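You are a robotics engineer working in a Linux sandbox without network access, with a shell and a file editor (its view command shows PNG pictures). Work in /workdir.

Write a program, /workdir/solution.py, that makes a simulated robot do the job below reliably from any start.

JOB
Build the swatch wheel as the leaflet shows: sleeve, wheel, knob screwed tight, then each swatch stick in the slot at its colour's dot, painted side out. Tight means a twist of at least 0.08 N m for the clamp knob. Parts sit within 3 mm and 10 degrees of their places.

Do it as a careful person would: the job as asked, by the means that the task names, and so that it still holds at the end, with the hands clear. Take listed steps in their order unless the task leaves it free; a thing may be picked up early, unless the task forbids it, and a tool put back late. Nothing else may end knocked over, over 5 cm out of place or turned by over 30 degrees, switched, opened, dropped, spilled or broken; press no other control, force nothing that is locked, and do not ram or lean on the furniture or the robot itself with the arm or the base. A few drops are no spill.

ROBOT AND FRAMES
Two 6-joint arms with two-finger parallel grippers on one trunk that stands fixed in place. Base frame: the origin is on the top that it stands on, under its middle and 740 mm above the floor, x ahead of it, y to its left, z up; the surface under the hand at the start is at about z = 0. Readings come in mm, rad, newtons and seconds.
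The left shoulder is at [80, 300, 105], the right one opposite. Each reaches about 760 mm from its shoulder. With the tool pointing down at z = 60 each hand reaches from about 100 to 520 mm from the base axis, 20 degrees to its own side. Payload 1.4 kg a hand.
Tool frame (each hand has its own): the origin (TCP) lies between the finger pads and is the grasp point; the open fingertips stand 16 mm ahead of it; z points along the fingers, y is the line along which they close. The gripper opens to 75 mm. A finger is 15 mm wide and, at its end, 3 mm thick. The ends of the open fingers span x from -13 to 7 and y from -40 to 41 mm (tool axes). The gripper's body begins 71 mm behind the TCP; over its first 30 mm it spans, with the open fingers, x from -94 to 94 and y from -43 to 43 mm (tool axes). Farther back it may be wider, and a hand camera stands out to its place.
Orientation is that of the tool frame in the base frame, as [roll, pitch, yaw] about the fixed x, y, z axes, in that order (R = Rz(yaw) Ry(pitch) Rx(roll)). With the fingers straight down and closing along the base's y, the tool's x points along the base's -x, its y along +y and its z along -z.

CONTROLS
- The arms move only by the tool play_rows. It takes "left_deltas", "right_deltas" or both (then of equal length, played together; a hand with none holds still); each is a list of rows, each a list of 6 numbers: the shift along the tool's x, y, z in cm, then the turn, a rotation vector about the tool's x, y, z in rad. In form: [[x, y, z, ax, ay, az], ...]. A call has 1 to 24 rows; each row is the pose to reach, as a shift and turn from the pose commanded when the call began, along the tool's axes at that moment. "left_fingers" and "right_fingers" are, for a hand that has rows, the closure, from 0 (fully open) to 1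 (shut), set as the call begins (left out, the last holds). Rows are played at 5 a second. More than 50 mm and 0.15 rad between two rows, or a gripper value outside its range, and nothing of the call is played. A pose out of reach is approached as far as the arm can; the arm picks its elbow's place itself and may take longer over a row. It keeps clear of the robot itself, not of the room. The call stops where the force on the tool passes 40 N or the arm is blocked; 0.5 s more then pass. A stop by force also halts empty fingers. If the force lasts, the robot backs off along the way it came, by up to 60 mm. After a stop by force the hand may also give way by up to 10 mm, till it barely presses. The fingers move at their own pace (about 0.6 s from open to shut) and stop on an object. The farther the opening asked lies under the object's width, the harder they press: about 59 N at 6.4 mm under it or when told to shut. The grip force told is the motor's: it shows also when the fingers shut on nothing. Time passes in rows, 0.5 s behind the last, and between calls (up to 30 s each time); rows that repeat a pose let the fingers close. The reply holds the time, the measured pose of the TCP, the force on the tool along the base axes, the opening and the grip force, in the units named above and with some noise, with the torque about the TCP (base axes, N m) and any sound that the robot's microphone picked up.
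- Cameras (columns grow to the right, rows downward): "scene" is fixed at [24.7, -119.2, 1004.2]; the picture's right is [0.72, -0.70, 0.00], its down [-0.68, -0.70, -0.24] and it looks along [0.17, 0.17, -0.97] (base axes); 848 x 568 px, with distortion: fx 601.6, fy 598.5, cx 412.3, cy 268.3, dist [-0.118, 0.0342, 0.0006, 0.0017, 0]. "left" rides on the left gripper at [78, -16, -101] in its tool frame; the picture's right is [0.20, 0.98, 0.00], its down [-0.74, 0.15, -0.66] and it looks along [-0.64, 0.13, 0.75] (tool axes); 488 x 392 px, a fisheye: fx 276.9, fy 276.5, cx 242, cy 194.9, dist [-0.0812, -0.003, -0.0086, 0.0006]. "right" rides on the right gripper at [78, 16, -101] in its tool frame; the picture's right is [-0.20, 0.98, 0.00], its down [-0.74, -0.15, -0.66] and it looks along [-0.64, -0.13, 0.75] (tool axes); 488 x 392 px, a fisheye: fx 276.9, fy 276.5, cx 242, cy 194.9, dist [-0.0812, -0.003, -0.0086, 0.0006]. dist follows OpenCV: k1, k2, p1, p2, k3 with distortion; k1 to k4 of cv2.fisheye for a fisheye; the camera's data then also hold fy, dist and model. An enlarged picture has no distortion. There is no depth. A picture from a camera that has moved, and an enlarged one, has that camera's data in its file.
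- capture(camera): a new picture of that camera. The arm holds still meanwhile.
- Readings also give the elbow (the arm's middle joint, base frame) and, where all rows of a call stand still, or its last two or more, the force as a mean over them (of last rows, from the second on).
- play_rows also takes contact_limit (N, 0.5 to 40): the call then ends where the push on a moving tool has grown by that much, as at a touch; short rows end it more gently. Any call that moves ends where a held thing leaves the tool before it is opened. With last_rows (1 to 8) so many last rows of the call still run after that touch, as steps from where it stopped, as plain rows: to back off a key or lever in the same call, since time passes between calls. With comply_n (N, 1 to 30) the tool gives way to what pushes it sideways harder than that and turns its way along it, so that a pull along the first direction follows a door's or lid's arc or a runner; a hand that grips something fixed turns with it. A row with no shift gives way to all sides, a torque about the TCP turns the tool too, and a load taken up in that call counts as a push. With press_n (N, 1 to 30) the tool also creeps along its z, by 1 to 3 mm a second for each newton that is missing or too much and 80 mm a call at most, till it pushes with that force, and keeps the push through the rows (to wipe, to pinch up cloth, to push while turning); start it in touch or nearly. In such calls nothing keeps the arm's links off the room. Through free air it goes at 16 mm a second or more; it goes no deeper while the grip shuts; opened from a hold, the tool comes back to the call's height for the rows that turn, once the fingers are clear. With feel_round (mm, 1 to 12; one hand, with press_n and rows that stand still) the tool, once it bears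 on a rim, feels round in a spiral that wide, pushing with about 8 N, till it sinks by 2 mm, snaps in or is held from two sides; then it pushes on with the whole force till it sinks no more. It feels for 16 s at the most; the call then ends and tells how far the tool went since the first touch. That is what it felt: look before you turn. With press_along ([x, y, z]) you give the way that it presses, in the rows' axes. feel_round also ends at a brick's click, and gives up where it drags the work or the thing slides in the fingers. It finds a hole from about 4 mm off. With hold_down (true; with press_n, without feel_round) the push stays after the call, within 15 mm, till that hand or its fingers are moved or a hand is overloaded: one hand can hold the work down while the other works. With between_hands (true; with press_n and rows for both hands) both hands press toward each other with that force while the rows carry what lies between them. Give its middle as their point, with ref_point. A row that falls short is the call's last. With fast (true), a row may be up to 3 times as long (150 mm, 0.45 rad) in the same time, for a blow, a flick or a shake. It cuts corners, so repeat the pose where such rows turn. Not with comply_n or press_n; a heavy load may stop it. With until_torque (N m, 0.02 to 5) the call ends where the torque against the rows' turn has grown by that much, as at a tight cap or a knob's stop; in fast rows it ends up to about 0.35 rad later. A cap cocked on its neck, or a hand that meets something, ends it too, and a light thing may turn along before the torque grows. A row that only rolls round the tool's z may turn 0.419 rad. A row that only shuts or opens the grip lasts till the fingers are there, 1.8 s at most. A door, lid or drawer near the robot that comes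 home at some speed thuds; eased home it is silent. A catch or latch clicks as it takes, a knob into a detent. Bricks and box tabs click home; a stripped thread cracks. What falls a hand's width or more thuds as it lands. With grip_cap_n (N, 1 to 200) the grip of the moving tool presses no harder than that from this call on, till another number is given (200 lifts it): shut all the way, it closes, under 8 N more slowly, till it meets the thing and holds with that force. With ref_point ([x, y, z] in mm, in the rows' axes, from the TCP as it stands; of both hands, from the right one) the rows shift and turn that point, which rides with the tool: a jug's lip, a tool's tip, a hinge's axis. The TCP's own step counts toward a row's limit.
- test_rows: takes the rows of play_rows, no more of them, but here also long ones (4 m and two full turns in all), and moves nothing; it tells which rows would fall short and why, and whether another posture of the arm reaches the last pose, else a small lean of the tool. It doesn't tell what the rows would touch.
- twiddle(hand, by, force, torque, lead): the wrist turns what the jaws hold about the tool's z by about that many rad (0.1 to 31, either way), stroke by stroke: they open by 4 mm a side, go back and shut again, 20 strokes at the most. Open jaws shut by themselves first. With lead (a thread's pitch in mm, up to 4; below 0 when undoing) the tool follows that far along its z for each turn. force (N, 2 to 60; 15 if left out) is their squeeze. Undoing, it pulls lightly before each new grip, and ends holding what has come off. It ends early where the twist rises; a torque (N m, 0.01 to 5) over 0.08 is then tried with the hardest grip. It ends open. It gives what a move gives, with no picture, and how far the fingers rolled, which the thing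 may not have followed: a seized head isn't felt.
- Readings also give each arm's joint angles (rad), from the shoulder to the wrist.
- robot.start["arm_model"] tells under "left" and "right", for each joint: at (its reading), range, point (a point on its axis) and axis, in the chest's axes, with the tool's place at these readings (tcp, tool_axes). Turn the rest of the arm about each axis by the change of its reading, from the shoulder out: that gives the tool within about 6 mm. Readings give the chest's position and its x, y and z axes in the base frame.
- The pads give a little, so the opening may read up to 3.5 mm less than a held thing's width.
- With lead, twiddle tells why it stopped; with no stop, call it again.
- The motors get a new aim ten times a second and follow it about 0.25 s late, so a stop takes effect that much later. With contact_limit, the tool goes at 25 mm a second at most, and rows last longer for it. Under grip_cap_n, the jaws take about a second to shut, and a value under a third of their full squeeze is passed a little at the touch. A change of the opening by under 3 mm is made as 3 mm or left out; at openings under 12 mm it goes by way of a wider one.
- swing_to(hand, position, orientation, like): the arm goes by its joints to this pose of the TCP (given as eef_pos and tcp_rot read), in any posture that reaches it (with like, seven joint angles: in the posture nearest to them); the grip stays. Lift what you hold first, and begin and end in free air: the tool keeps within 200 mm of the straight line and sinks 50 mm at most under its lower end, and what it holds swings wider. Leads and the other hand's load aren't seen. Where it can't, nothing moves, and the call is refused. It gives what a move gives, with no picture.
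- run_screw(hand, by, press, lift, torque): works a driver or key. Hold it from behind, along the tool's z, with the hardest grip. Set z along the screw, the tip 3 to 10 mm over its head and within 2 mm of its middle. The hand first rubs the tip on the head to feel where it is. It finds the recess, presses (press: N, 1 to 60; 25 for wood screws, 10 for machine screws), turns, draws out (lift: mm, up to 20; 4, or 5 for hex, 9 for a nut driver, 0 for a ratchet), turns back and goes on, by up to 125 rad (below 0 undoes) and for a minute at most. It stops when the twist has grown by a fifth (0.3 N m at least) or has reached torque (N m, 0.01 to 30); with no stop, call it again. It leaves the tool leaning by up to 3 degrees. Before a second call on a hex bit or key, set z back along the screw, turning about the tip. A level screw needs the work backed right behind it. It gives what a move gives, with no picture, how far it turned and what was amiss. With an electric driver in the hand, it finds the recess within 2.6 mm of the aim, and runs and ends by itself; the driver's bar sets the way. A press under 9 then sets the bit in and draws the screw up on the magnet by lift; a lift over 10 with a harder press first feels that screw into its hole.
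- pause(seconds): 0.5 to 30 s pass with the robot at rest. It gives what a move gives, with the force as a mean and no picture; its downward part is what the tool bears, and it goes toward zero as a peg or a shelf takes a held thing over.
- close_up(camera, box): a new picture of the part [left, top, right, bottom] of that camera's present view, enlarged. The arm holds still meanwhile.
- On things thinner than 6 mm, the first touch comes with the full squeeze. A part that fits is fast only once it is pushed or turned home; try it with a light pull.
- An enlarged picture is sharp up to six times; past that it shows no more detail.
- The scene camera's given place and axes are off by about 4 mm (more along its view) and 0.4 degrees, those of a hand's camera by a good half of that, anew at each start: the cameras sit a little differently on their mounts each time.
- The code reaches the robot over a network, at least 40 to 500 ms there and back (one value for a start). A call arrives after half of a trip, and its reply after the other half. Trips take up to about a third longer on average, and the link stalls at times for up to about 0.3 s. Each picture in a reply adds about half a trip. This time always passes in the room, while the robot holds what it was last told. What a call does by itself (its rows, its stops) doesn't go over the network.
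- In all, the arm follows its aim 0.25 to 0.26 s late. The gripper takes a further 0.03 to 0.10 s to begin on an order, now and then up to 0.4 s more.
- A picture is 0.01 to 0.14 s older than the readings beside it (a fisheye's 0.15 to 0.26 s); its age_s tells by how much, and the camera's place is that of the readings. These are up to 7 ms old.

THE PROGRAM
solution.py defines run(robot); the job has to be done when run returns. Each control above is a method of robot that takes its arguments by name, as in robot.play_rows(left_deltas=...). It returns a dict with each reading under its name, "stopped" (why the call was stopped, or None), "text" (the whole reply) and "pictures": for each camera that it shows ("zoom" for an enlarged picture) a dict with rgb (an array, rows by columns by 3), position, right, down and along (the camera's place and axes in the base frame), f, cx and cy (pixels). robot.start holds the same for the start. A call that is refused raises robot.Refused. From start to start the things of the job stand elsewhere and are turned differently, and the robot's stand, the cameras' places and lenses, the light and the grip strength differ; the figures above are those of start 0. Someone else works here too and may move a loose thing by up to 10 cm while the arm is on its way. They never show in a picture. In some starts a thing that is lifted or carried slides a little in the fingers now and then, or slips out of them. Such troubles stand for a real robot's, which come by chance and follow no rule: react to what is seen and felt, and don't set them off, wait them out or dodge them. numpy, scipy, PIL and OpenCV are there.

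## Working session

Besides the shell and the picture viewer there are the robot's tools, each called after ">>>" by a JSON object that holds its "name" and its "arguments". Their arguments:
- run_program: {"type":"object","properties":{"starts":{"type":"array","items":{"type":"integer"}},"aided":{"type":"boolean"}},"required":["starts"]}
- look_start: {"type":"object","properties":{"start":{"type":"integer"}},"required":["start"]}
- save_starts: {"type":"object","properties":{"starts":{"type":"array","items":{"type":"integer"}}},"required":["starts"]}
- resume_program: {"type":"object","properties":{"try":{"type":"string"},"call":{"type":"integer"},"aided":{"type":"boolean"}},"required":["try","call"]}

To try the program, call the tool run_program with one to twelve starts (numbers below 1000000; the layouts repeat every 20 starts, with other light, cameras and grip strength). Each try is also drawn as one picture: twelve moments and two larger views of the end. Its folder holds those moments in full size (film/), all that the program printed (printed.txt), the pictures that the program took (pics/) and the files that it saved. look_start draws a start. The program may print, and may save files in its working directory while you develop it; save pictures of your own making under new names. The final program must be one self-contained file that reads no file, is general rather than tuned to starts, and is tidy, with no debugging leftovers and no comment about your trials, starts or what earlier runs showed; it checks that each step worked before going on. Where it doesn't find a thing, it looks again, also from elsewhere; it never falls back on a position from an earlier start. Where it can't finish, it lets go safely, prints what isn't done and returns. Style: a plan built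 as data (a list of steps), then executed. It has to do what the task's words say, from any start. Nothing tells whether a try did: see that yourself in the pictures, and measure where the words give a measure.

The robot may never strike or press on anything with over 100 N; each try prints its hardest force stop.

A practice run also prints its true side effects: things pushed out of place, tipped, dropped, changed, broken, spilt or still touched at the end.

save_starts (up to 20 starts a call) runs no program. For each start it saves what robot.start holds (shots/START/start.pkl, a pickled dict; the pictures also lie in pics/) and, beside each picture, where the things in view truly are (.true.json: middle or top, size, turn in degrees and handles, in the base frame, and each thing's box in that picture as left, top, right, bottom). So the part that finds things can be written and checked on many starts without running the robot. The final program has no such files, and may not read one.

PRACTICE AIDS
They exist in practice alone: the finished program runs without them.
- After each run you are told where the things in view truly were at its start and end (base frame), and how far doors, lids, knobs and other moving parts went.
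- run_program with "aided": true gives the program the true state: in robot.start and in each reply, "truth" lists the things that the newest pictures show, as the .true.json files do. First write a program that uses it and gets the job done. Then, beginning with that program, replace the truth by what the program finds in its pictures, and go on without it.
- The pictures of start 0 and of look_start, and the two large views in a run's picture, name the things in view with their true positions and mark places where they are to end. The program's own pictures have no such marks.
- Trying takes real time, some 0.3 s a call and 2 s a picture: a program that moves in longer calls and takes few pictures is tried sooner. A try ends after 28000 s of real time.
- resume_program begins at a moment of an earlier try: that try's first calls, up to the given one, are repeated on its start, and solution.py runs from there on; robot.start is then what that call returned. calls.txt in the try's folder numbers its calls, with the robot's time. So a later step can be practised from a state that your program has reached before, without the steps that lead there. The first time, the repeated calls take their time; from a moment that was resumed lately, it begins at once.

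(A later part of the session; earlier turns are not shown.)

```bash
cd /workdir && cat src/f0_parts.py src/f1_bench.py src/g0_planner.py
```

```text
# ------------------------------------------------------------------------------------------- parts

Grip = namedtuple("Grip", "pose width opening cost")  # the tool in the part's frame


class Seat(namedtuple("Seat", "parent local depth mouth")):
    """A place for a part. The part is free from depth above it, and fits closely from mouth down."""

    def pose(self, height=0.0):
        return self.parent.pose @ self.local @ shift(0, 0, height)


def grips(yaws, tilts, liked, tips, width, opening, cost=0.0, pad=8.0):
    """Grips from above, with the fingertips at a height and the last pad mm of them round the axis."""
    return [Grip(shift(0, 0, tips + pad * np.cos(tilt * DEG) + 6 * abs(np.sin(tilt * DEG)))
                 @ pointing(yaw * DEG, tilt * DEG) @ shift(0, 0, pad - 16), width, opening,
                 cost + ((tilt - liked) / 50) ** 2) for yaw in yaws for tilt in tilts]


class Part(Body):
    """A loose part. Its spins are the turns that leave it as it is."""

    def __init__(self, belief, name, shape, ways, spins=turns(360), play=spread((0.5, 0.5, 1), 2)):
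        super().__init__(belief, name, shape)
        self.grips, self.spins, self.play = ways, spins, play
        self.grip = self.seat = None
        self.freedom[5] = len(spins) == 1

    def rest(self, seat, spun=np.eye(4)):
        self.seat = seat
        deviations = self.play if seat.depth else spread((2, 2, 0.2), (0.3, 0.3, 3))
        self.attach(seat.parent, seat.local @ spun, deviations, shift(0, 0, 5))

    def nudge(self, step):
        super().nudge(step * self.freedom)


def make_parts(belief):
    stick_grips = (grips((90, 270), range(-16, 41, 8), 16, 47, 3, 22, pad=14)
                   + grips((0, 180), range(-16, 41, 8), 16, 49, 16, 32, 0.6, 12))
    parts = [Part(belief, "sleeve", sleeve_shape(), grips([0], range(15, 50, 10), 30, 25, 20, 50), turns(15)),
             Part(belief, "wheel", wheel_shape(), grips(range(0, 360, 15), range(0, 30, 8), 8, DISC_TOP + 3, 31, 60)),
             Part(belief, "knob", knob_shape(), grips([0], range(8, 33, 8), 12, 3.5, 28, 56), turns(15)),
             *(Part(belief, colour, stick_shape(paint), stick_grips, play=spread(0.5, (2.5, 4, 3)))
               for colour, paint in PAINTS.items())]
    return {part.name: part for part in parts}

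# ------------------------------------------------------------------------------------------- bench

def direction(azimuth, elevation):
    return (spin(2, azimuth * DEG) @ spin(1, -elevation * DEG))[:3, 0]


def patch(x, y, half):
    """Points that span a square on the board."""
    return block(x + half * np.array([-1, 0, 1]), y + half * np.array([-1, 0, 1]), [BOARD_TOP])


STANCES = {  # how each thing may rest on the board, and the step of the search for it
    "board": (turns(3, -90, 90), 12), "foot": (turns(15), 6),
    "wheel": (turns(10), 7), "sleeve": (turns(360), 3), "knob": (turns(360), 3),
    "stick": (turns(10) @ shift(37, 0, 1.5) @ spin(1, -90 * DEG), 4)}


class Bench:
    """The arms and the things before them: looking at them and moving clear of them."""

    MAST = np.vstack([circle(50, z, 12, 10) for z in range(0, 500, 30)])
    ROOM = 40.0

    def __init__(self, robot):
        self.belief = belief = Belief()
        self.arms = {side: Arm(robot, belief, side) for side in ("left", "right")}
        self.board, self.foot = Body(belief, "board", board_shape()), Body(belief, "foot", foot_shape())
        self.racks = [Body(belief, "rack", rack_shape(), self.board, place, spread(0.6, 0.15)) for place in RACKS]
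        self.parts = make_parts(belief)
        self.wheel, self.sticks = self.parts["wheel"], [self.parts[colour] for colour in PAINTS]
        self.rack_seats = [Seat(rack, slot, RACK_TOP, RACK_TOP) for rack in self.racks for slot in RACK_SLOTS]
        self.wheel_seats = [Seat(self.wheel, slot, *[DISC_TOP - SLOT_FLOOR] * 2) for slot in WHEEL_SLOTS]
        self.things = [self.board, self.foot, *self.racks, *self.parts.values()]
        self.stand = np.vstack([self.MAST] + [circle(55, z, 12, *arm.chain.root[:2, 3])
                                              for arm in self.arms.values() for z in range(20, 180, 30)])

    def other(self, arm):
        return next(other for other in self.arms.values() if other is not arm)

    def holder(self, part):
        return next((arm for arm in self.arms.values() if arm.held is part), None)

    @property
    def bodies(self):
        return [b for b in self.things[1:] if b.known] + [b for arm in self.arms.values() for b in arm.bodies[:3]]

    # ------------------------------------------------------------------------------------- moving

    def obstacles(self, arm, without=(), other_hand=True):
        bodies = [b for b in self.things[1:] if b.known and b is not arm.held and b not in without]
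        if other_hand:
            bodies += self.other(arm).bodies[:3]
        return np.vstack([self.stand] + [b.points for b in bodies])

    def clearance(self, arm, tools, points, width=None, loaded=True):
        """The room round a hand at each pose: to the points, the board, and the leaflet behind it."""
        width = arm.width if width is None else width
        pieces = [(shift(0, s * width / 2), f.shape) for s, f in zip((-1, 1), arm.fingers)]
        pieces += [(b.local, b.shape) for b in arm.bodies[2:3 + loaded]]
        far = self.board.pose[0, 3] + BOARD_SIZE[0] / 2 if self.board.known else np.inf
        floor = BOARD_TOP - 5 if self.foot.known else BOARD_TOP + POST_TOP
        room = np.full(len(tools), self.ROOM)
        for local, shape in pieces:
            poses = tools @ local
            for solid in shape.solids:
                x, _, z = np.moveaxis(apply(poses, solid.corners), -1, 0)
                room = np.minimum(room, np.minimum(z - floor, far + 0.45 * z - x).min(1))
                centres = apply(poses, solid.centre[None])[:, 0]
                squares = (centres ** 2).sum(1)[:, None] - 2 * centres @ points.T + (points ** 2).sum(1)
                i, k = np.nonzero(squares < (solid.radius + room.clip(0))[:, None] ** 2)
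                np.minimum.at(room, i, solid.heights(seen_from(poses[i], points[k])).max(1, initial=-99))
        return room

    def route(self, arm, goal, width):
        """Joint angles, row by row, that lead to a goal on the arch with the most room, or None."""
        t = np.linspace(0, 1, 33)
        progress = np.clip((t - 0.1) / 0.8, 0, 1)
        direct = arm.angles + (progress ** 2 * (3 - 2 * progress))[:, None] * (goal - arm.angles)
        rise, draw = (a[:, None] for a in grid((0, 30, 60, 100, 150), (0, 50, 110, -40)))
        arch = np.clip(np.minimum(t, 1 - t) / 0.25, 0, 1)
        back = draw * np.sin(np.pi * progress)
        paths = arm.within_limits(arm.aim(shift(-back * np.cos(direct[:, 0]), -back * np.sin(direct[:, 0]), rise * arch)
                                          @ arm.tools(direct)))
        paths = paths[np.isfinite(paths).all((1, 2))]
        tools = arm.tools(paths)
        room = self.clearance(arm, tools.reshape(-1, 4, 4), self.obstacles(arm), width).reshape(len(paths), -1)
        least = np.minimum(room[:, 1:], room[:, :-1])
        rows = row_lengths(tools) / np.clip(least / 30, 0.25, 1)
        cost = (rows * (1 + 6 * np.clip(1 - least / 30, 0, 2) ** 2)).sum(1)
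        cost[room.min(1) < np.minimum(6, room[:, [0, -1]].min(1) - 0.7)] = np.inf
        best = np.argmin(cost)
        if not np.isfinite(cost[best]):
            return None
        clock = np.r_[0, np.cumsum(rows[best] + 1e-6)]
        times = np.linspace(0, clock[-1], int(clock[-1]) + 3)[1:]
        return np.stack([np.interp(times, clock, joint) for joint in paths[best].T], 1)

    def travel(self, arm, tool, opening=None):
        arm.regain_command()
        goal = arm.aim(tool)
        if arm.chain.margin(goal) < -6 * DEG:
            raise Setback("a pose is out of reach")
        path = self.route(arm, arm.within_limits(goal), max(arm.width, opening or 0))
        if path is None:
            raise Setback(f"no free way for the {arm.side} arm")
        arm.play(path + arm.drag.bias, opening)

    def park(self, arm):
        rest = arm.chain.root @ spin(2, np.sign(arm.chain.root[1, 3]) * 15 * DEG) @ shift(215, 0, 130) @ pointing(0, 25 * DEG)
        if norm((rest - arm.tool.pose)[:3, 3]) > 20:
            self.travel(arm, rest)

    # ------------------------------------------------------------------------------------ looking

    def viewpoint(self, arm, points, dislike, distances, other_angles):
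        """The tool pose that shows these points best, or None. dislike rates the directions to the eye.

        It keeps well away from the other arm, at each of the joint angles given for that.
        """
        yaw, tilt, distance, aside = grid(np.arange(0, 360, 15) * DEG, np.arange(10, 70, 8) * DEG,
                                          distances, np.array([-25, 0, 25]) * DEG)
        centre = points.mean(0)
        spot = arm.mount @ spin(0, 21 * DEG) @ spin(1, aside) @ shift(0, 0, distance)
        tools = shift(*centre) @ pointing(yaw, tilt) @ shift(*-spot[:, :3, 3].T)
        angles = arm.aim(tools)
        cameras = tools @ arm.mount
        framed = arm.lens.inside(arm.lens.pixels(apply(inv(cameras), points)), 12).mean(1)
        cost = (dislike(unit(cameras[:, :3, 3] - centre)) + distance / 600 + 3 * (1 - framed)
                + 0.1 * np.abs(aside) + 0.03 * norm(angles - arm.angles, axis=1))
        apart = norm(arm.spheres(angles)[:, None, :, None] - self.other(arm).spheres(other_angles)[:, None], axis=-1)
        order = np.nonzero((arm.chain.margin(angles) > 5 * DEG)
                           & (apart > arm.RADII[:, None] + arm.RADII).all((1, 2, 3)))[0]
        order = order[self.clearance(arm, tools[order], self.obstacles(arm), arm.FULL_WIDTH) > 30]
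        others = [b for b in self.bodies if b not in arm.bodies]
        best, lowest = None, np.inf
        for k in order[np.argsort(cost[order])][:80]:
            if cost[k] >= lowest:
                break
            blind = hidden(cameras[k, :3, 3], points, others)
            blind |= hidden(arm.camera.pose[:3, 3], apply(arm.tool.pose @ inv(tools[k]), points), arm.bodies)
            if cost[k] + 2 * blind.mean() < lowest:
                best, lowest = tools[k], cost[k] + 2 * blind.mean()
        return best

    def face(self, arm, points, toward, distances=(190, 240, 300)):
        """Brings a hand's camera to where it sees the points from about this direction."""
        self.park(self.other(arm))
        tool = self.viewpoint(arm, points, lambda eyes: 3 * (1 - eyes @ toward), distances, self.other(arm).angles[None])
        if tool is None:
            raise Setback(f"no place to look from for the {arm.side} hand")
        self.travel(arm, tool, None if arm.held else arm.FULL_WIDTH)

    def look(self, arm, points=None, subject=None):
        """Takes a picture, enlarged round the points if any, and sets the belief by the landmarks in it."""
        if points is None:
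            picture = arm.call("capture", camera=arm.side)["pictures"][arm.side]
        else:
            points = apply(inv(arm.camera.pose), points)
            pixels = np.clip(arm.lens.pixels(points), 0, arm.lens.size)
            side = max(np.ptp(pixels, axis=0).max() + 24, 125 * arm.lens.focal[0] / norm(points.mean(0)))
            side = min(side, arm.lens.size[1] - 2)
            low = np.clip((pixels.min(0) + pixels.max(0) - side) / 2, 0, arm.lens.size - side - 1)
            high = low + side
            picture = arm.call("close_up", camera=arm.side, box=[int(v) for v in (*low, *high)])["pictures"]["zoom"]
        arm.follow(arm.camera_reading(picture) @ inv(arm.mount))
        view = View(picture, arm.camera, self.bodies, arm.cast)
        landmarks = [b for b in (self.wheel, self.foot, *self.racks) if b.known and b is not subject and not self.holder(b)]
        for landmark in sorted(landmarks, key=view.extent, reverse=True):
            extent = view.extent(landmark)
            if extent > 60 and not view.observe(landmark, 0.55) and extent > 200 and not view.shown:
                view.observe_moved(landmark, arm.tool, 3 * arm.SLACK)
        return view

    def spot(self, view, body):
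        """Looks for a body all over a picture, in each of its stances on the board."""
        stances, coarseness = STANCES.get(body.name, STANCES["stick"])
        x, y = grid(np.arange(150, 520, coarseness), np.arange(-380, 420, coarseness))
        spots = np.c_[x, y, np.full(len(x), BOARD_TOP)]
        if self.board.known:
            spots = spots[(np.abs(seen_from(self.board.pose, spots)[:, :2]) < BOARD_SIZE / 2).all(1)]
        for other in self.things[1:]:
            if other.known and other is not body and body is not self.board:
                low = apply(inv(other.pose), spots + 5 * Z)
                spots = spots[np.min([s.heights(low).max(1) for s in other.shape.solids], 0) > 4]
        view.blank(b for b in self.bodies if b is not body)
        place, score = view.search(body, (shift(*spots.T)[:, None] @ stances).reshape(-1, 4, 4), coarseness)
        view.blank([])
        if score < 0.12:
            return False
        turn = np.abs(place[2, :3]) > 0.7
        deviations = np.r_[np.where(turn, 0.15, coarseness), np.where(turn, coarseness, 0.1) / body.shape.radius]
        body.attach(None, place, deviations * np.r_[np.where(turn, 1, 8), np.where(turn, 4, 1)])
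        if body in (self.foot, self.wheel):
            step = view.fit(body, inv(view.camera.pose) @ place, np.diag(deviations ** 2))[0]
            body.local = view.search(body, place @ twist(step) @ turns(3), 2)[0]
        view.bodies = self.bodies
        if not view.observe(body, 0.8 if body is self.board else 0.6, np.maximum(deviations, spread(4, 3))):
            body.local = None
        return body.known


# ----------------------------------------------------------------------------------------- planner

HOVER = 32.0  # how far above its goal a hand stops to look


class Planner:
    """Chooses arm and grip for a part, and where to set it down between if no one grip will do."""

    LEG = 1.6  # the cost of carrying a part once more

    def __init__(self, bench):
        self.bench, self.arms = bench, list(bench.arms.values())

    def effort(self, arm, part, seat, ways):
        """For each of a part's spins in a seat and each grip: how hard it is to work there."""
        tools = (seat.pose() @ part.spins[:, None] @ np.array([g.pose for g in ways])).reshape(-1, 4, 4)
        openings = np.tile([g.opening for g in ways], len(part.spins))
        angles = arm.aim(shift(0, 0, np.array([0, seat.depth + 12]))[:, None] @ tools)
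        margin = arm.chain.margin(angles).min(0) / DEG
        points = self.bench.obstacles(arm, [part], other_hand=False)
        points = points[norm(points - seat.pose()[:3, 3], axis=1) < 300]
        room = np.zeros(len(tools))
        for opening in set(openings[margin > 1]):
            k = np.nonzero((margin > 1) & (openings == opening))[0]
            raised = shift(0, 0, np.linspace(0, seat.depth + 20, 3))[:, None] @ tools[k]
            room[k] = self.bench.clearance(arm, raised.reshape(-1, 4, 4), points, opening, False).reshape(3, -1).min(0)
        reach = norm((seat.pose() - arm.chain.root)[:2, 3])
        cost = 2.5 / np.maximum(margin, 1) + 3 / np.maximum(room, 0.5) + (reach / 650) ** 4 + (angles[0, :, 5] / 5) ** 2
        return np.where(room > 0.5, cost, np.inf).reshape(len(part.spins), -1)

    def table(self, part, seat):
        """The least effort in a seat, for each arm and grip."""
        return np.array([self.effort(arm, part, seat, part.grips).min(0) for arm in self.arms])

    def spare_seats(self, part):
        """Where a part may wait: a stick either way round in a free slot, others on the board."""
        bench = self.bench
        if part in bench.sticks:
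            taken = [stick.pose[:3, 3] for stick in bench.sticks if stick.known and stick is not part]
            free = [seat for seat in bench.rack_seats + bench.wheel_seats
                    if norm(taken - seat.pose()[:3, 3], axis=1).min() > 8]
            return [seat._replace(local=seat.local @ turn) for seat in free for turn in turns(180)]
        radius = norm(part.shape.points[:, :2], axis=1).max()
        points = bench.obstacles(self.arms[0], [part], other_hand=False)
        spots = [spot for spot in shift(*grid(np.arange(-60, 61, 40), np.arange(-240, 241, 60)))
                 if (np.abs(spot[:2, 3]) + radius < BOARD_SIZE / 2).all()
                 and norm((points - (bench.board.pose @ spot)[:3, 3])[:, :2], axis=1).min() > radius + 20]
        return [Seat(bench.board, spot @ turn, 0.0, 0.0) for spot in spots for turn in turns(360 if len(part.spins) > 1 else 60)]

    def prospects(self, part, goal, spare):
        """The seats to go by, the goal first, with their tables and the cost of going on from each."""
        seats = [goal] + (self.spare_seats(part) if spare else [])
        tables = np.array([self.table(part, seat) for seat in seats])
        liking = np.array([g.cost for g in part.grips])
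        legs = (tables[:, None] + tables + liking).min((2, 3)) + self.LEG
        values = np.r_[0, np.full(len(seats) - 1, np.inf)]
        for _ in range(2):
            values = np.minimum(values, (legs + values).min(1))
        return seats, tables + liking, values

    def choose_grip(self, part, goal):
        """The arm, the spin of the part and the grip with which to take it from where it is."""
        here = Seat(part, np.eye(4), part.seat.depth if part.seat else 0.0, 0.0)
        efforts = np.array([self.effort(arm, part, here, part.grips) for arm in self.arms])
        for spare in (False, True):
            _, tables, values = self.prospects(part, goal, spare)
            costs = efforts + (tables + values[:, None, None]).min(0)[:, None]
            if costs.min() < 1.8 * self.LEG:
                break
        if not np.isfinite(costs.min()):
            raise Setback(f"no grip on the {part.name} leads to its place")
        arm, turn, grip = np.unravel_index(np.argmin(costs), costs.shape)
        return self.arms[arm], part.spins[turn], part.grips[grip]

    def choose_seat(self, arm, part, goal):
        """Where to take a part as it now lies in the hand, and its spin there."""
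        grip = part.grip._replace(pose=inv(part.local))
        for spare in (False, True):
            seats, _, values = self.prospects(part, goal, True) if spare else ([goal], None, np.zeros(1))
            costs = np.array([self.effort(arm, part, seat, [grip])[:, 0] for seat in seats]) + values[:, None]
            if costs.min() < 1.8 * self.LEG:
                break
        if not np.isfinite(costs.min()):
            raise Setback(f"nowhere to put the {part.name}")
        seat, turn = np.unravel_index(np.argmin(costs), costs.shape)
        return seats[seat], part.spins[turn]

    def choose_stroke(self, knob, seat):
        """The arm and grip that turn a knob farthest in one call, and the knob's spins along that stroke."""
        spins, strokes = turns(7.5), []
        for arm in self.arms:
            for grip in knob.grips:
                angles = arm.aim(seat.pose() @ spins @ grip.pose)
                order = np.argsort(angles[:, 5])
                for run in np.split(order, np.nonzero(arm.chain.margin(angles[order]) < 4 * DEG)[0]):
                    spare = max(0, len(run) - 25) // 2
                    strokes.append((len(run) - 20 * grip.cost, arm, grip, spins[run[1 + spare:][:24]]))
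        return max(strokes, key=lambda stroke: stroke[0])[1:]
```

```bash
cd /workdir && cat src/h_job.py dev.py
```

```text
# --------------------------------------------------------------------------------------------- job

LOOKOUTS = [  # hand, middle of the view, azimuth and elevation of the eye, what is looked for
    ("left", (340, 210), 170, 62, ("wheel", "foot", "board")),
    ("left", (290, 110), 110, 62, ("wheel", "foot", "board")),
    ("right", (320, 130), 250, 55, ("wheel", "foot")),
    ("right", (350, -170), 180, 62, ("sleeve", "knob")),
]
AIMS = shift(*np.transpose([(0, 0), (0, 0), (0.9, 0), (-0.9, 0), (0, 1), (0, -1)]))  # tried in turn at a mouth
SEATING_TWIST = 0.15  # N m; a stroke on the knob ends here
PROOF_TWIST = 0.22  # N m as read: the 0.08 that are asked, the wrist's friction and a margin


class Job:
    def __init__(self, robot):
        self.bench = bench = Bench(robot)
        self.planner = Planner(bench)
        stack = {"sleeve": (FOOT_TOP, POST_SHOULDER), "wheel": (FOOT_TOP + SLEEVE_HEIGHT, POST_SHOULDER),
                 "knob": (THREAD_START, POST_TOP - 2)}
        self.goals = {name: Seat(bench.foot, shift(0, 0, z), POST_TOP - z, mouth - z)
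                      for name, (z, mouth) in stack.items()}
        self.goals.update(zip(PAINTS, bench.wheel_seats))
        self.last_seen = {}

    # ------------------------------------------------------------------------------------ finding

    def balance(self, arm, view):
        """Learns a camera's colour cast from the bare plastic of the wheel."""
        wheel = self.bench.wheel
        points = apply(wheel.pose, circle(31, DISC_TOP, 48))
        pixels = view.pixels(apply(inv(arm.camera.pose), points))
        clear = view.inside(pixels) & ~hidden(arm.camera.pose[:3, 3], points, view.bodies)
        if clear.sum() > 15:
            arm.cast = arm.cast * np.median(view.colours(pixels[clear]), axis=0) / PLASTIC

    def sweep(self, side, middle, azimuth, elevation, names):
        bench = self.bench
        arm = bench.arms[side]
        bench.face(arm, patch(*middle, 70), direction(azimuth, elevation), (260, 320, 380))
        view = bench.look(arm)
        for finger in arm.fingers:
            view.observe(finger, 0.7)
        for name in names:
            body = next(thing for thing in bench.things if thing.name == name)
            if not body.known:
                bench.spot(view, body)
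        if bench.wheel.known and "wheel" in names:
            self.balance(arm, view)

    def survey(self):
        bench = self.bench
        for stick, seat in zip(bench.sticks, bench.rack_seats):
            stick.rest(seat)
        for lookout in LOOKOUTS:
            self.sweep(*lookout)
        tones = []
        for rack, arm in zip(bench.racks, bench.arms.values()):
            seats = [seat for seat in bench.rack_seats if seat.parent is rack]
            heads = [apply(seat.pose(), block([1.4], (-3, 0, 3), (50, 54, 58, 62, 66))) for seat in seats]
            bench.face(arm, np.vstack([*heads, rack.points]), unit(rack.pose[:3, 0] + 0.8 * Z))
            view = bench.look(arm)
            tones += [np.median(tone(view.colours(view.pixels(apply(inv(arm.camera.pose), head)))), 0) for head in heads]
        misfits = norm((tone(list(PAINTS.values()))[:, None] - tones) / (0.5, 0.25, 0.25), axis=-1)
        for stick, slot in zip(*linear_sum_assignment(misfits ** 2)):
            bench.sticks[stick].rest(bench.rack_seats[slot])
        log('MISFIT', misfits[linear_sum_assignment(misfits ** 2)], linear_sum_assignment(misfits ** 2)[1])

    def find(self, part):
        """Looks for a part that is not where it was, first round where it was last seen."""
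        x, y = np.clip(self.last_seen.get(part.name, (330, 0))[:2], (200, -300), (430, 330))
        near, far = ("left", "right") if y > 0 else ("right", "left")
        aside = np.sign(y) * 70
        views = [(near, (x, y), 180, 65), (near, (x, y), 180 - aside, 55), (far, (x, y), 180 + aside, 55),
                 *((side, (330, s * y), 180, 65) for y in (60, 230) for side, s in (("left", 1), ("right", -1)))]
        for view in views:
            try:
                self.sweep(*view, [part.name])
            except Setback as e:
                log('SETBACK in find', e)
                continue
            if part.known:
                return
        raise Setback(f"the {part.name} is not to be seen")

    def lose(self, part, reason):
        self.last_seen[part.name] = part.points.mean(0)
        part.local = part.seat = None
        raise Setback(f"the {part.name} {reason}")

    # ----------------------------------------------------------------------------------- handling

    def see(self, arm, part, seat=None):
        """Takes an enlarged picture of a part and of what it is seated in. Gives the bodies found."""
        bodies = [part, seat.parent] if seat and seat.depth else [part]
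        view = self.bench.look(arm, np.vstack([body.points for body in bodies]), part)
        if not view.observe(part) and self.bench.holder(part):
            view.observe_moved(part, part, spread((5, 0.5, 5), (1, 10, 3)), inv(part.local))
        return view.shown

    def holds(self, arm):
        return arm.held and max(1, arm.held.grip.width - 5) < arm.width < arm.held.grip.width + 5

    def jostle(self):
        """Allows for a touch having shifted the foot, or the wheel in its play on the post."""
        self.bench.foot.doubt(spread((0.3, 0.3, 0), (0, 0, 0.3)))
        if self.bench.wheel.parent is self.bench.foot:
            self.bench.wheel.doubt(spread(0.1, (0.3, 0.3, 0.5)))

    def pick(self, part, goal):
        bench, seat = self.bench, part.seat
        arm, spun, grip = self.planner.choose_grip(part, goal)
        depth = seat.depth if seat else 0.0
        bench.park(bench.other(arm))
        bench.travel(arm, shift(0, 0, HOVER) @ part.pose @ spun @ grip.pose, grip.opening)
        for _ in range(2):
            if not depth:
                part.doubt(spread((2, 2, 0), (0, 0, 3)))
            if part not in self.see(arm, part, seat) and not depth:
                self.lose(part, "is not where it was")
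            arm.settle(part.pose @ spun @ grip.pose, np.zeros(3), 1.0, 2)
        offset = untwist(inv(arm.tool.pose) @ part.pose @ spun @ grip.pose) * (1, 0, 1, 0, 1, 1)
        arm.set_fingers(0, grip_cap_n=200)
        arm.held, part.grip, part.seat = part, grip, None
        part.attach(arm.tool, twist(offset) @ inv(spun @ grip.pose), spread((1, 0.4, 1), (1.5, 2, 2)), spun @ grip.pose)
        if not self.holds(arm):
            raise Setback(f"the fingers missed the {part.name}")
        arm.drag.fade(0)
        arm.glide(shift(0, 0, depth + HOVER - 10) @ arm.tool.pose, 7, free=not depth)

    def watch(self, arm, seat, tool):
        """Brings the other hand's camera to see a seat from another side. Gives the hands that see it."""
        bench = self.bench
        watcher, mouth = bench.other(arm), seat.pose(seat.depth)
        sight = unit(arm.camera.pose[:3, 3] - mouth[:3, 3])
        viewpoint = bench.viewpoint(
            watcher, apply(mouth, rod(7, 2, 14, 4)), lambda eyes: 2 * (eyes @ sight) ** 2 + 4 * (eyes[:, 2] - 0.5) ** 2,
            (240, 290, 340, 390), arm.aim(shift(0, 0, np.linspace(0, seat.depth + 30, 3)) @ tool))
        if viewpoint is None:
            log('NOWATCHER')
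            return [arm]
        bench.travel(watcher, viewpoint, watcher.FULL_WIDTH)
        return [arm, watcher]

    def put(self, arm, goal):
        bench, part = self.bench, arm.held
        seat, spun = self.planner.choose_seat(arm, part, goal)

        def tool(height, aside=np.eye(4)):
            return seat.pose(height) @ aside @ spun @ inv(part.local)

        def offset():
            return untwist(inv(seat.pose() @ spun) @ part.pose)

        def measure():
            shown = set.union(*(self.see(hand, part, seat) for hand in eyes))
            log('SHOWN', part.name, seat.parent.name, sorted(b.name for b in shown))
            if part not in shown or not self.holds(arm):
                raise Setback(f"the {part.name} does not show in the hand")

        def approach(aside):
            return arm.tools(arm.nodded(arm.aim(tool(seat.mouth, aside)), seat.mouth - seat.depth - 4))

        bench.park(bench.other(arm))
        bench.travel(arm, tool(seat.depth + 15))
        part.doubt(spread((1.5, 0.1, 1.5), (0.2, 3, 0.5)), inv(part.local))
        eyes = self.watch(arm, seat, tool(0)) if seat.depth else [arm]
        measure()
        log('hover', offset() / spread(1, 1))
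        if np.isinf(self.planner.effort(arm, part, seat, [part.grip._replace(pose=inv(part.local))]).min()):
            raise Setback(f"the {part.name} has slid in the fingers")
        for aside in AIMS:
            if seat.depth:
                arm.settle(approach(aside), part.local[:3, 3], 1.2, 2)
                measure()
                arm.settle(approach(aside), part.local[:3, 3], 0.3)
                log('aimed', offset() / spread(1, 1))
                drop = offset()[2] - seat.mouth + 11
                arm.steer(np.linspace(arm.angles, arm.nodded(arm.angles, drop), int(drop / 3) + 1)[1:], False)
                log('nodded', offset() / spread(1, 1))
            for height in np.linspace(seat.mouth - 11, -2, max(2, int(np.ceil(seat.mouth / 25)) + 1))[1:]:
                if seat.mouth > 20 and offset()[2] > height + 35:
                    break
                arm.glide(tool(height), 4, free=False)
                log('down', round(height), offset() / spread(1, 1))
            self.jostle()
            if offset()[2] < max(seat.mouth - 7, 3):
                break
            log('BLOCKED')
            arm.glide(shift(0, 0, seat.depth + 6 - offset()[2]) @ arm.tool.pose, free=False)
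            arm.tool.doubt(2 * arm.SLACK)
            part.doubt(spread((0.7, 0.1, 0.7), (0.2, 1.5, 0.5)), inv(part.local))
        else:
            raise Setback(f"the {part.name} does not go in")
        arm.set_fingers(part.grip.opening)
        arm.held = None
        part.rest(seat, spun)
        arm.drag.fade(0)
        arm.glide(shift(0, 0, HOVER + 5) @ arm.tool.pose, 7)
        if not any([part in self.see(hand, part, seat) for hand in eyes]):
            log('UNSEEN')
        log('released', offset() / spread(1, 1), _truth(part.name))

    def wind(self, arm, axis, tools):
        """Turns the knob in the fingers through one stroke. Tells whether it has ended tight."""
        try:
            arm.steer(arm.aim(tools), False, until_torque=SEATING_TWIST)
        except Stop as e:
            log('TORQUESTOP', str(e)[:60], np.degrees(arm.angles))
            for _ in range(20):
                step = arm.aim(axis @ spin(2, -2 * DEG) @ inv(axis) @ arm.tool.pose) - arm.aim(arm.tool.pose)
                if arm.chain.margin(arm.angles + step) < 2 * DEG:
                    break
                arm.play(np.tile(arm.origin + step, (4, 1)), grip_cap_n=35)
                if arm.torque[2] > PROOF_TWIST:
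                    return True
        return False

    def tighten(self, name):
        """Screws the knob down, stroke by stroke, and lets go while the fingers still twist it."""
        bench, knob = self.bench, self.bench.parts[name]
        home = Seat(bench.foot, shift(0, 0, FOOT_TOP + SLEEVE_HEIGHT + HUB_TOP), 0.0, 0.0)
        arm, grip, stroke = self.planner.choose_stroke(knob, home)
        log('STROKE', arm.side, len(stroke), np.degrees(arm.aim(home.pose() @ stroke[[0, len(stroke) // 2, -1]] @ grip.pose)).round().tolist())
        knob.attach(bench.foot, shift(0, 0, knob.local[2, 3]), spread((0.4, 0.4, 1.5), 0.5))
        bench.park(bench.other(arm))
        bench.travel(arm, shift(0, 0, HOVER) @ home.pose() @ stroke[0] @ grip.pose, grip.opening)
        tight = False
        for _ in range(int(1.5 * 2 * np.pi * THREAD_TURNS / (7.5 * DEG * len(stroke)))):
            shown = self.see(arm, knob, self.goals[name])
            log('STROKED', untwist(inv(home.pose()) @ knob.pose) / spread(1, 1), sorted(b.name for b in shown), _truth('knob', 'wheel', 'foot'))
            if tight:
                break
            tools = home.pose() @ stroke @ grip.pose
            arm.settle(tools[0], np.zeros(3), 0.7, 2)
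            arm.set_fingers(0, 9, grip_cap_n=20)
            if abs(arm.width - grip.width) > 4:
                arm.set_fingers(grip.opening)
                raise Setback("the fingers missed the knob")
            tight = self.wind(arm, home.pose(), shift(0, 0, -2) @ tools[1:])
            arm.set_fingers(grip.opening)
            arm.regain_command()
            back = arm.aim(tools)
            arm.steer(back[np.abs(back[:, 5] - arm.angles[5]).argmin()::-1], True)
            knob.doubt(spread((0.1, 0.1, 0.7), 0.1))
            self.jostle()
        arm.glide(shift(0, 0, HOVER + 5) @ arm.tool.pose, 7)
        if not tight:
            raise Setback("the knob does not get tight")

    def recover(self):
        """After a setback: notes what has left the fingers, and lifts the hands out of the work."""
        for arm in self.bench.arms.values():
            arm.sent = None
            part, dropped = arm.held, arm.held and not self.holds(arm)
            if dropped:
                self.last_seen[part.name] = part.points.mean(0)
                arm.held = part.local = None
                arm.set_fingers(part.grip.opening)
            if arm.tool.pose[2, 3] < 200:
                arm.glide(shift(0, 0, 40) @ arm.tool.pose, 7, free=False)
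            arm.regain_command()

    def fit(self, name):
        """Brings a part to its place, from wherever it is."""
        bench, part = self.bench, self.bench.parts[name]
        setbacks = 0
        for _ in range(12):
            goal = self.goals[name]
            try:
                if bench.holder(part):
                    self.put(bench.holder(part), goal)
                elif not part.known:
                    self.find(part)
                elif part.seat is goal:
                    return
                else:
                    self.pick(part, goal)
            except Setback as e:
                log('SETBACK', e); setbacks += 1
                if 'to be seen' in str(e) or 'no grip' in str(e) or setbacks > 2: break
                try: self.recover()
                except Setback as e: log('SETBACK in recover', e)
        raise Setback(f"the {name} could not be fitted")


STICK_ORDER = ("pink", "purple", "blue", "teal", "grey", "white", "black", "brown", "green", "yellow", "orange", "red")


def run(robot):
    job = Job(robot); job.survey()
    for n in ('sleeve', 'wheel', 'knob'):
        log('=====', n)
        job.fit(n)
    log('===== tighten'); job.tighten('knob')
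    for n in STICK_ORDER[:NSTICKS]:
        log('=====', n)
        try: job.fit(n)
        except Setback as e: log('GIVEUP', e); print(e)
        if job.bench.holder(job.bench.parts[n]): break
NSTICKS = 12


# ======================================================================================= dev only
import warnings as _w; _w.simplefilter('ignore', UserWarning)
import os as _os, pickle as _pickle, time as _time
np.set_printoptions(precision=2, suppress=True, linewidth=220)
_LOG = open('log.txt', 'w')
_S = dict(n=0, t0=_time.time(), clock=0, truth=None, pic=0, views=[], bench=None, snaps={})
def log(*a): print(f"{_S['n']:3d}", *[_v(x) if isinstance(x, np.ndarray) and x.ndim == 1 else x for x in a], file=_LOG, flush=True)
def _v(x): return '[' + ' '.join(f'{a:.1f}' for a in x) + ']'
def _brief(T): return _v(np.r_[T[:3, 3], np.degrees(Rotation.from_matrix(T[:3, :3]).as_euler('xyz'))])
def _short(n): return n.split()[0] if n.endswith('stick') else n.split()[-1]
def _truth(*names): return ' '.join(f"T{t['centre']}/{t['yaw']:.0f}/{t.get('tilt')}".replace('.0', '') for n in names for t in _S['truth'] or [] if _short(t['name']) == n)
def _track():
    last = _S.setdefault('last', {}); held = _S.setdefault('handled', set())
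    now = {a.held.name for a in _S['bench'].arms.values() if a.held}; held |= now
    for t in _S['truth']:
        n = _short(t['name']); c = np.array(t['centre'])
        if n in last and n not in held and norm(c - last[n]) > 3.5: log('MOVED', n, last[n], c, t['yaw'], t.get('tilt'))
        last[n] = c
        if n not in now: held.discard(n)
def _snapshot(b):
    nodes = b.belief.nodes
    ix = lambda n: None if n is None else nodes.index(n)
    return dict(cov=b.belief.covariance.astype(np.float64), nodes=[(ix(n.parent), n.local) for n in nodes],
                parts={k: (p.grip and tuple(p.grip), p.seat and (ix(p.seat.parent), *p.seat[1:])) for k, p in b.parts.items()},
                arms={s: dict(angles=a.chain.angles, errors=a.chain.errors, cast=a.cast, width=a.width, held=ix(a.held),
                              sent=a.sent, opening=a.opening) for s, a in b.arms.items()})
def _restore(b, s):
    nodes = b.belief.nodes; b.belief.covariance = s['cov'].copy()
    for n, (p, l) in zip(nodes, s['nodes']): n.parent, n.local = (None if p is None else nodes[p]), l
    for k, (g, t) in s.get('parts', {}).items(): b.parts[k].grip, b.parts[k].seat = g and Grip(*g), t and Seat(nodes[t[0]], *t[1:])
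    for k, d in s['arms'].items():
        a = b.arms[k]; a.chain.angles, a.chain.errors, a.cast, a.width = d['angles'], d['errors'], d['cast'], d['width']
        a.held = None if d['held'] is None else nodes[d['held']]; a.sent, a.opening = d['sent'], d['opening']
def _flush():
    for v in _S['views']:
        if getattr(v, 'im', None) is not None: cv2.imwrite(f'v{v.no:03d}.jpg', v.im, [1, 80])
    _S['views'] = []
def _wrap(cls, name):
    def deco(f):
        old = getattr(cls, name); setattr(cls, name, lambda *a, **k: f(old, *a, **k))
    return deco
@_wrap(Bench, '__init__')
def _(old, self, robot):
    old(self, robot); _S['bench'] = self
@_wrap(Arm, 'call')
def _(old, self, control, *aa, **k):
    _S['n'] += 1
    try: r = old(self, control, *aa, **k)
    except Setback as e:
        log('REFUSED', e); raise
    if control == 'play_rows': _S.setdefault('moves', []).append((_S['n'], self.side, _S.get('mode'), self.held and self.held.name, aa[0], self.motors, self.angles, self.drag.state.copy()))
    _S['clock'] = r.get('clock', _S['clock'])
    if r.get('truth'): _S['truth'] = r['truth']; _track()
    if control in ('capture', 'close_up'):
        _S['snaps'][_S['n']] = (self.side, _snapshot(_S['bench']), {a: (cv2.imencode('.png', b)[1] if a == 'rgb' else b) for a, b in list(r['pictures'].values())[0].items()})
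        _pickle.dump(_S['snaps'].pop(_S['n']), open(f"s{_S['n']:03d}.pkl", 'wb'))
        log(self.side[0], 'PIC', k.get('box', ''))
    else:
        t = r['text']; extra = [l for l in t.split('\n') if any(w in l.lower() for w in ('sound', 'short', 'left the', 'slid', 'slip', 'heard', 'micro'))]
        log(self.side[0], control[:5], len(k.get(self.side + '_deltas', [])), _brief(self.tool.pose), 'w', self.width, 'F', _v(r[self.side + '_contact_force']), *(['T', r[self.side + '_torque'], 'G', r[self.side + '_grasp_force']] if 'until_torque' in k or 'grip_cap_n' in k else []), r['stopped'] or '', *extra)
        if control not in ('play_rows', 'swing_to'): log(' | '.join(l for l in t.split('\n') if not l.startswith(('left_', 'right_', 'chest'))))
    return r
@_wrap(View, '__init__')
def _(old, self, *a):
    old(self, *a); _flush(); self.no = _S['n']; _S['views'].append(self)
    self.im = cv2.resize(self.rgb.clip(0, 255).astype(np.uint8)[:, :, ::-1], None, fx=2, fy=2, interpolation=cv2.INTER_CUBIC)
@_wrap(View, 'fit')
def _(old, self, body, guess, prior, *a):
    r = old(self, body, guess, prior, *a); self.last = (guess, prior, *r); return r
@_wrap(View, 'observe')
def _(old, self, body, *a, **k):
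    ok = old(self, body, *a, **k); guess, prior, step, post, share = self.last
    T = guess @ twist(step); E = self.visible(body, T)
    if len(E) >= 12 or body.name not in ('rack', 'board', 'foot', 'wheel'):
        log('  ', 'ok' if ok else 'FAIL', body.name, f'n{len(E)} s{share:.2f} x{step @ inv(prior) @ step:.0f}', _v(step / spread(1, 1)))
    for u in self.pixels(apply(T, E[:, 0])):
        cv2.circle(self.im, tuple(np.round(((u + .5) * 2 - .5) * 8).astype(int)), 8, (0, 255, 255) if ok else (255, 0, 255), -1, cv2.LINE_AA, 3)
    return ok
@_wrap(View, 'search')
def _(old, self, body, places, c):
    t = _time.time(); p, s = old(self, body, places, c)
    log('      search', body.name, len(places), f'score {s:.2f}', None if p is None else _brief(p), f'{_time.time()-t:.1f}s'); return p, s
@_wrap(Planner, 'choose_grip')
def _(old, self, part, goal):
    t = _time.time(); r = old(self, part, goal); T = part.pose @ r[1] @ r[2].pose
    log('PLAN grip', part.name, r[0].side, 'open', r[2].opening, 'q', np.degrees(r[0].aim(T)).round(), 'tilt', round(180 - np.degrees(tilt_of(T))), f'{_time.time()-t:.1f}s'); return r
@_wrap(Planner, 'choose_seat')
def _(old, self, arm, part, goal):
    t = _time.time(); r = old(self, arm, part, goal); T = r[0].pose() @ r[1] @ inv(part.local)
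    log('PLAN seat', r[0].parent.name, _brief(r[0].pose()), 'q', np.degrees(arm.aim(T)).round(), f'{_time.time()-t:.1f}s'); return r
@_wrap(Arm, 'steer')
def _(old, self, path, free, **k):
    _S['mode'] = 'free' if free else 'touch'
    try: old(self, path, free, **k)
    finally: _S['mode'] = None
if 'run' in globals():
    _run = run
    def run(robot):
        _pickle.dump({k: v for k, v in robot.start.items()}, open('start.pkl', 'wb'))
        try: _run(robot)
        except Exception:
            import traceback; log(traceback.format_exc()); print('CRASH', traceback.format_exc().strip().split('\n')[-1][:200])
        finally:
            _flush(); b = _S['bench']; log('clock', _S['clock'], 'real', round(_time.time() - _S['t0']), 'cpu', round(_time.process_time()))
            for s, a in b.arms.items(): log(s, 'errors', np.degrees(a.chain.errors), 'mount', untwist(inv(a.mount) @ a.camera.local) / spread(1, 1), 'base', untwist(inv(a.chain.root) @ a.chain.parent.local) / spread(1, 1))
            for t in b.things: log(t.name, _brief(t.pose) if t.known and (t.parent is None or t.parent.local is not None) else None)
            _pickle.dump(_snapshot(b), open('end.pkl', 'wb')); _pickle.dump(_S.get('moves'), open('moves.pkl', 'wb'))
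```

```bash
cd /workdir && cat off.py mock.py mkres.py ed.py mont.py; ls runs/017 | head -30; ls; ls shots | head -40
```

```text
# offline helpers: exec this
import pickle,time,sys,os,glob
W='/workdir/'
for f in sorted(glob.glob(W+'src/*.py')): exec(open(f).read())
os.makedirs(W+'tmp',exist_ok=True); os.chdir(W+'tmp')
_r=globals().pop('run',None)
exec(open(W+'dev.py').read())
class Rob:
    Refused=KeyError
    def __init__(s,d): s.start=pickle.load(open(d+'/start.pkl','rb'))
def snaps(d): return sorted(int(os.path.basename(f)[1:-4]) for f in glob.glob(d+'/s[0-9]*.pkl'))
def snap(d,n):
    side,s,p=pickle.load(open(f'{d}/s{n:03d}.pkl','rb')); p['rgb']=cv2.imdecode(p['rgb'],1); return side,s,p
def relook(b,d,n):
    side,s,p=snap(d,n); _restore(b,s); a=b.arms[side]; a.follow(a.camera_reading(p)@inv(a.mount)); _S['n']=n
    return a,View(p,a.camera,b.bodies,a.cast),p
# kinematic mock: checks logic, row limits and counts calls; no vision, no contact
import sys,json
src=open('/workdir/solution.py').read()
import os,pickle,time
os.makedirs('/workdir/tmp/m',exist_ok=True); os.chdir('/workdir/tmp/m')
exec(src)
N=int(sys.argv[1]); ERR=np.radians([float(v) for v in sys.argv[2].split(',')]) if len(sys.argv)>2 else np.zeros(6)
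class Mock:
    class Refused(Exception): pass
    def __init__(s):
        s.start=pickle.load(open(f'/workdir/shots/{N}/start.pkl','rb')); s.r={k:v for k,v in s.start.items() if k not in('pictures','arm_model')}
        s.cmd={k:frame(s.r[k+'_eef_pos'],Rotation.from_euler('xyz',s.r[k+'_tcp_rot'])) for k in('left','right')}
        s.mount={k:inv(s.cmd[k])@Arm.camera_reading(s.start['pictures'][k]) for k in s.cmd}; s.t=0; s.turned=0
    def reply(s,stop=None):
        for k,T in s.cmd.items(): s.r[k+'_eef_pos']=T[:3,3]; s.r[k+'_tcp_rot']=Rotation.from_matrix(T[:3,:3]).as_euler('xyz')
        return dict(s.r,clock=s.t,stopped=stop,text='')
    def swing_to(s,hand,position,orientation,like=None):
        s.cmd[hand]=frame(position,Rotation.from_euler('xyz',orientation)); s.t+=1.2; return s.reply()
    def play_rows(s,**k):
        side='left' if 'left_deltas' in k else 'right'; rows=np.array(k[side+'_deltas'])*(10,10,10,1,1,1); assert 1<=len(rows)<=24
        P=np.concatenate([np.eye(4)[None],twist(rows)]); w=untwist(inv(P[:-1])@P[1:])
        assert norm(w[:,:3],axis=1).max()<50 and norm(w[:,3:],axis=1).max()<.15
        s.cmd[side]=s.cmd[side]@P[-1]; s.t+=.2*len(rows)+.9
        width=75*(1-k[side+'_fingers'])
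        if width<1: width=_S['width']
        s.r[side+'_width']=width; s.r[side+'_torque']=[0,0,.3*(s.turned>8)]
        if 'until_torque' in k:
            s.turned+=1
            if s.turned>8: return s.reply('the torque has grown')
        return s.reply()
    def pic(s,camera,name):
        T=s.cmd[camera]@s.mount[camera]; s.t+=.4
        return dict(pictures={name:dict(s.start['pictures'][camera],position=T[:3,3],right=T[:3,0],down=T[:3,1],along=T[:3,2])},stopped=None,text='')
    def capture(s,camera): return s.pic(camera,camera)
    def close_up(s,camera,box): return s.pic(camera,'zoom')
T={t['name']:t for t in json.load(open(f'/workdir/shots/{N}/pics/000_scene.true.json'))['things']}
def _spot(self,view,body):
    if body.name in('board','foot'): p=shift(330 if body.name=='board' else 295,30,8)
    else:
        t=T[dict(wheel='slotted wheel',sleeve='spacer sleeve',knob='clamp knob')[body.name]]; p=shift(*t['centre'][:2],8)@spin(2,(t['yaw']+90)*DEG*(body.name=='wheel'))
    body.attach(None,p,spread(1,1)); return True
Bench.spot=_spot; View.observe=lambda s,b,*a,**k:s.shown.add(b) or True; Job.balance=lambda *a:None
_cg=Planner.choose_grip
def cg(self,part,goal):
    r=_cg(self,part,goal); _S['width']=r[2].width-.5; return r
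Planner.choose_grip=cg
_lsa=linear_sum_assignment
def linear_sum_assignment(m):
    b=_S['bench']; YS=dict(purple=-262,green=-228,brown=-194,orange=-160,white=-126,blue=-92,red=152,grey=186,teal=220,black=254,yellow=288,pink=322)
    return np.arange(12),np.array([np.argmin([abs(s.pose()[1,3]-YS[c]) for s in b.rack_seats]) for c in PAINTS])
_ci=Chain.__init__
def ci(self,*a): _ci(self,*a); self.nudge(ERR)
Chain.__init__=ci
_vp=Bench.viewpoint
def vp(self,arm,points,dislike,dist,other):
    t=time.time(); r=_vp(self,arm,points,dislike,dist,other)
    if r is not None:
        c=points.mean(0); e=(r@arm.mount)[:3,3]-c; s=self.other(arm).camera.pose[:3,3]-c
        log('VIEW',arm.side,'dist',round(norm(e)),'elev',round(np.degrees(np.arcsin(unit(e)[2]))),'angle',round(np.degrees(np.arccos(unit(e)@unit(s)))),f'{time.time()-t:.1f}s')
    return r
Bench.viewpoint=vp
if os.environ.get('HOOK'): exec(open(os.environ['HOOK']).read())
run(Mock())
# mkres.py TRY CALL body.py -> res.py : embeds the belief at that picture call
import sys,pickle,zlib,base64,numpy as np
d='/workdir/runs/'+sys.argv[1]; n=int(sys.argv[2])
st=pickle.load(open(d+'/start.pkl','rb')); st.pop('truth',None)
for p in st['pictures'].values(): p['rgb']=np.zeros_like(p['rgb'])
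side,s,_=pickle.load(open(f'{d}/s{n:03d}.pkl','rb'))
blob=base64.b85encode(zlib.compress(pickle.dumps((st,s,n)))).decode()
open('/workdir/res.py','w').write(f'''
def _resume(robot):
    import pickle,zlib,base64,types
    st,s,n=pickle.loads(zlib.decompress(base64.b85decode({blob!r})))
    job=Job(types.SimpleNamespace(start=st)); b=job.bench; _restore(b,s); _S['n']=n
    for a in b.arms.values():
        a.robot=robot; a.call('pause',seconds=0.5)
    for name,part in b.parts.items():
        g=job.goals[name]
        if part.seat and part.seat.parent is g.parent and np.allclose(part.seat.local,g.local): part.seat=g
    return job
'''+open(sys.argv[3]).read())
import glob
def sub(path, a, b, n=1):
    path=glob.glob('/workdir/src/'+path+'*')[0] if '.' not in path else '/workdir/'+path
    s=open(path).read(); assert a in s, (path,a); open(path,'w').write(s.replace(a,b,n))
def between(path, a, b, new):
    path=glob.glob('/workdir/src/'+path+'*')[0] if '.' not in path else '/workdir/'+path
    s=open(path).read(); i=s.index(a); j=s.index(b,i) if b else len(s); open(path,'w').write(s[:i]+new+s[j:])
import sys, cv2, numpy as np
def mont(files, out, cols=2, scale=1.0, label=True):
    ims=[cv2.imread(f) if isinstance(f,str) else f for f in files]
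    if scale!=1: ims=[cv2.resize(i,None,fx=scale,fy=scale,interpolation=cv2.INTER_CUBIC if scale>1 else cv2.INTER_AREA) for i in ims]
    H=max(i.shape[0] for i in ims);W=max(i.shape[1] for i in ims)
    ims=[cv2.copyMakeBorder(i,0,H-i.shape[0],0,W-i.shape[1],0) for i in ims]
    if label:
        for i,f in zip(ims,files):
            if isinstance(f,str): cv2.putText(i,f.split('/')[-1][:-4],(3,14),0,0.5,(0,255,255),1)
    while len(ims)%cols: ims.append(np.zeros_like(ims[0]))
    cv2.imwrite(out,np.vstack([np.hstack(ims[k:k+cols]) for k in range(0,len(ims),cols)]))
if __name__=='__main__':
    mont(sys.argv[4:],sys.argv[1],int(sys.argv[2]),float(sys.argv[3]))
an1.py
an2.py
an3.py
an4.py
ba.py
baf.py
bak
build.sh
cal1.pkl
cal1.py
cal2.py
cal3.py
cal4.py
dev.py
ed.py
ex1.py
ex2.py
ex3.py
ex4.py
ex5.py
explore_base.py
feas.py
kin0.py
mkres.py
mock.py
mont.py
off.py
pics
pl1.py
rep1.py
res.py
runs
shots
solution.py
src
st1.py
start0
t1.py
t2.py
t3.py
tmp
tr.py
v0.py
view
vt.py
0
1
10
11
12
13
14
15
16
17
18
19
2
3
4
5
6
7
8
9ls: cannot access 'runs/017': No such file or directory
```

View /workdir/start0/pics/000_scene.png

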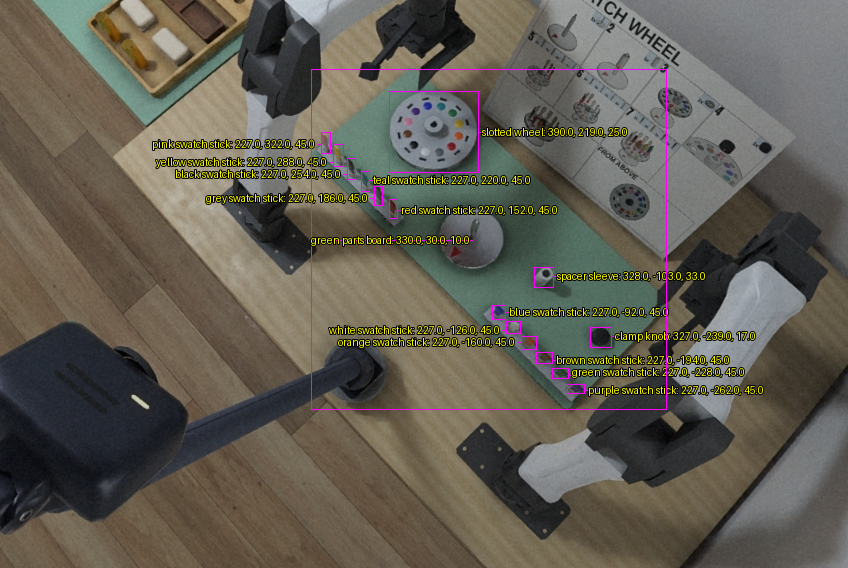

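```bash
cd /workdir && ls runs | tail -30; du -sh runs; df -h /workdir | tail -1; d=$(ls -d runs/017* | head -1); ls $d | head -8; ls $d | wc -l
```

```text
010_start5
011_start5
012_start5
013_start0
013_start1
013_start2
013_start3
013_start4
013_start6
013_start7
013_start9
014_start0
015_start0
015_start4
015_start6
015_start7
015_start9
016_start0
017_start22
017_start25
017_start27
017_start28
017_start30
017_start31
017_start32
017_start33
017_start34
017_start35
017_start36
017_start37
3.7G	runs
/dev/vda        252G  5.4G   76G   7% /
calls.txt
end.pkl
film
film.png
log.txt
moves.pkl
pics
printed.txt
354
```

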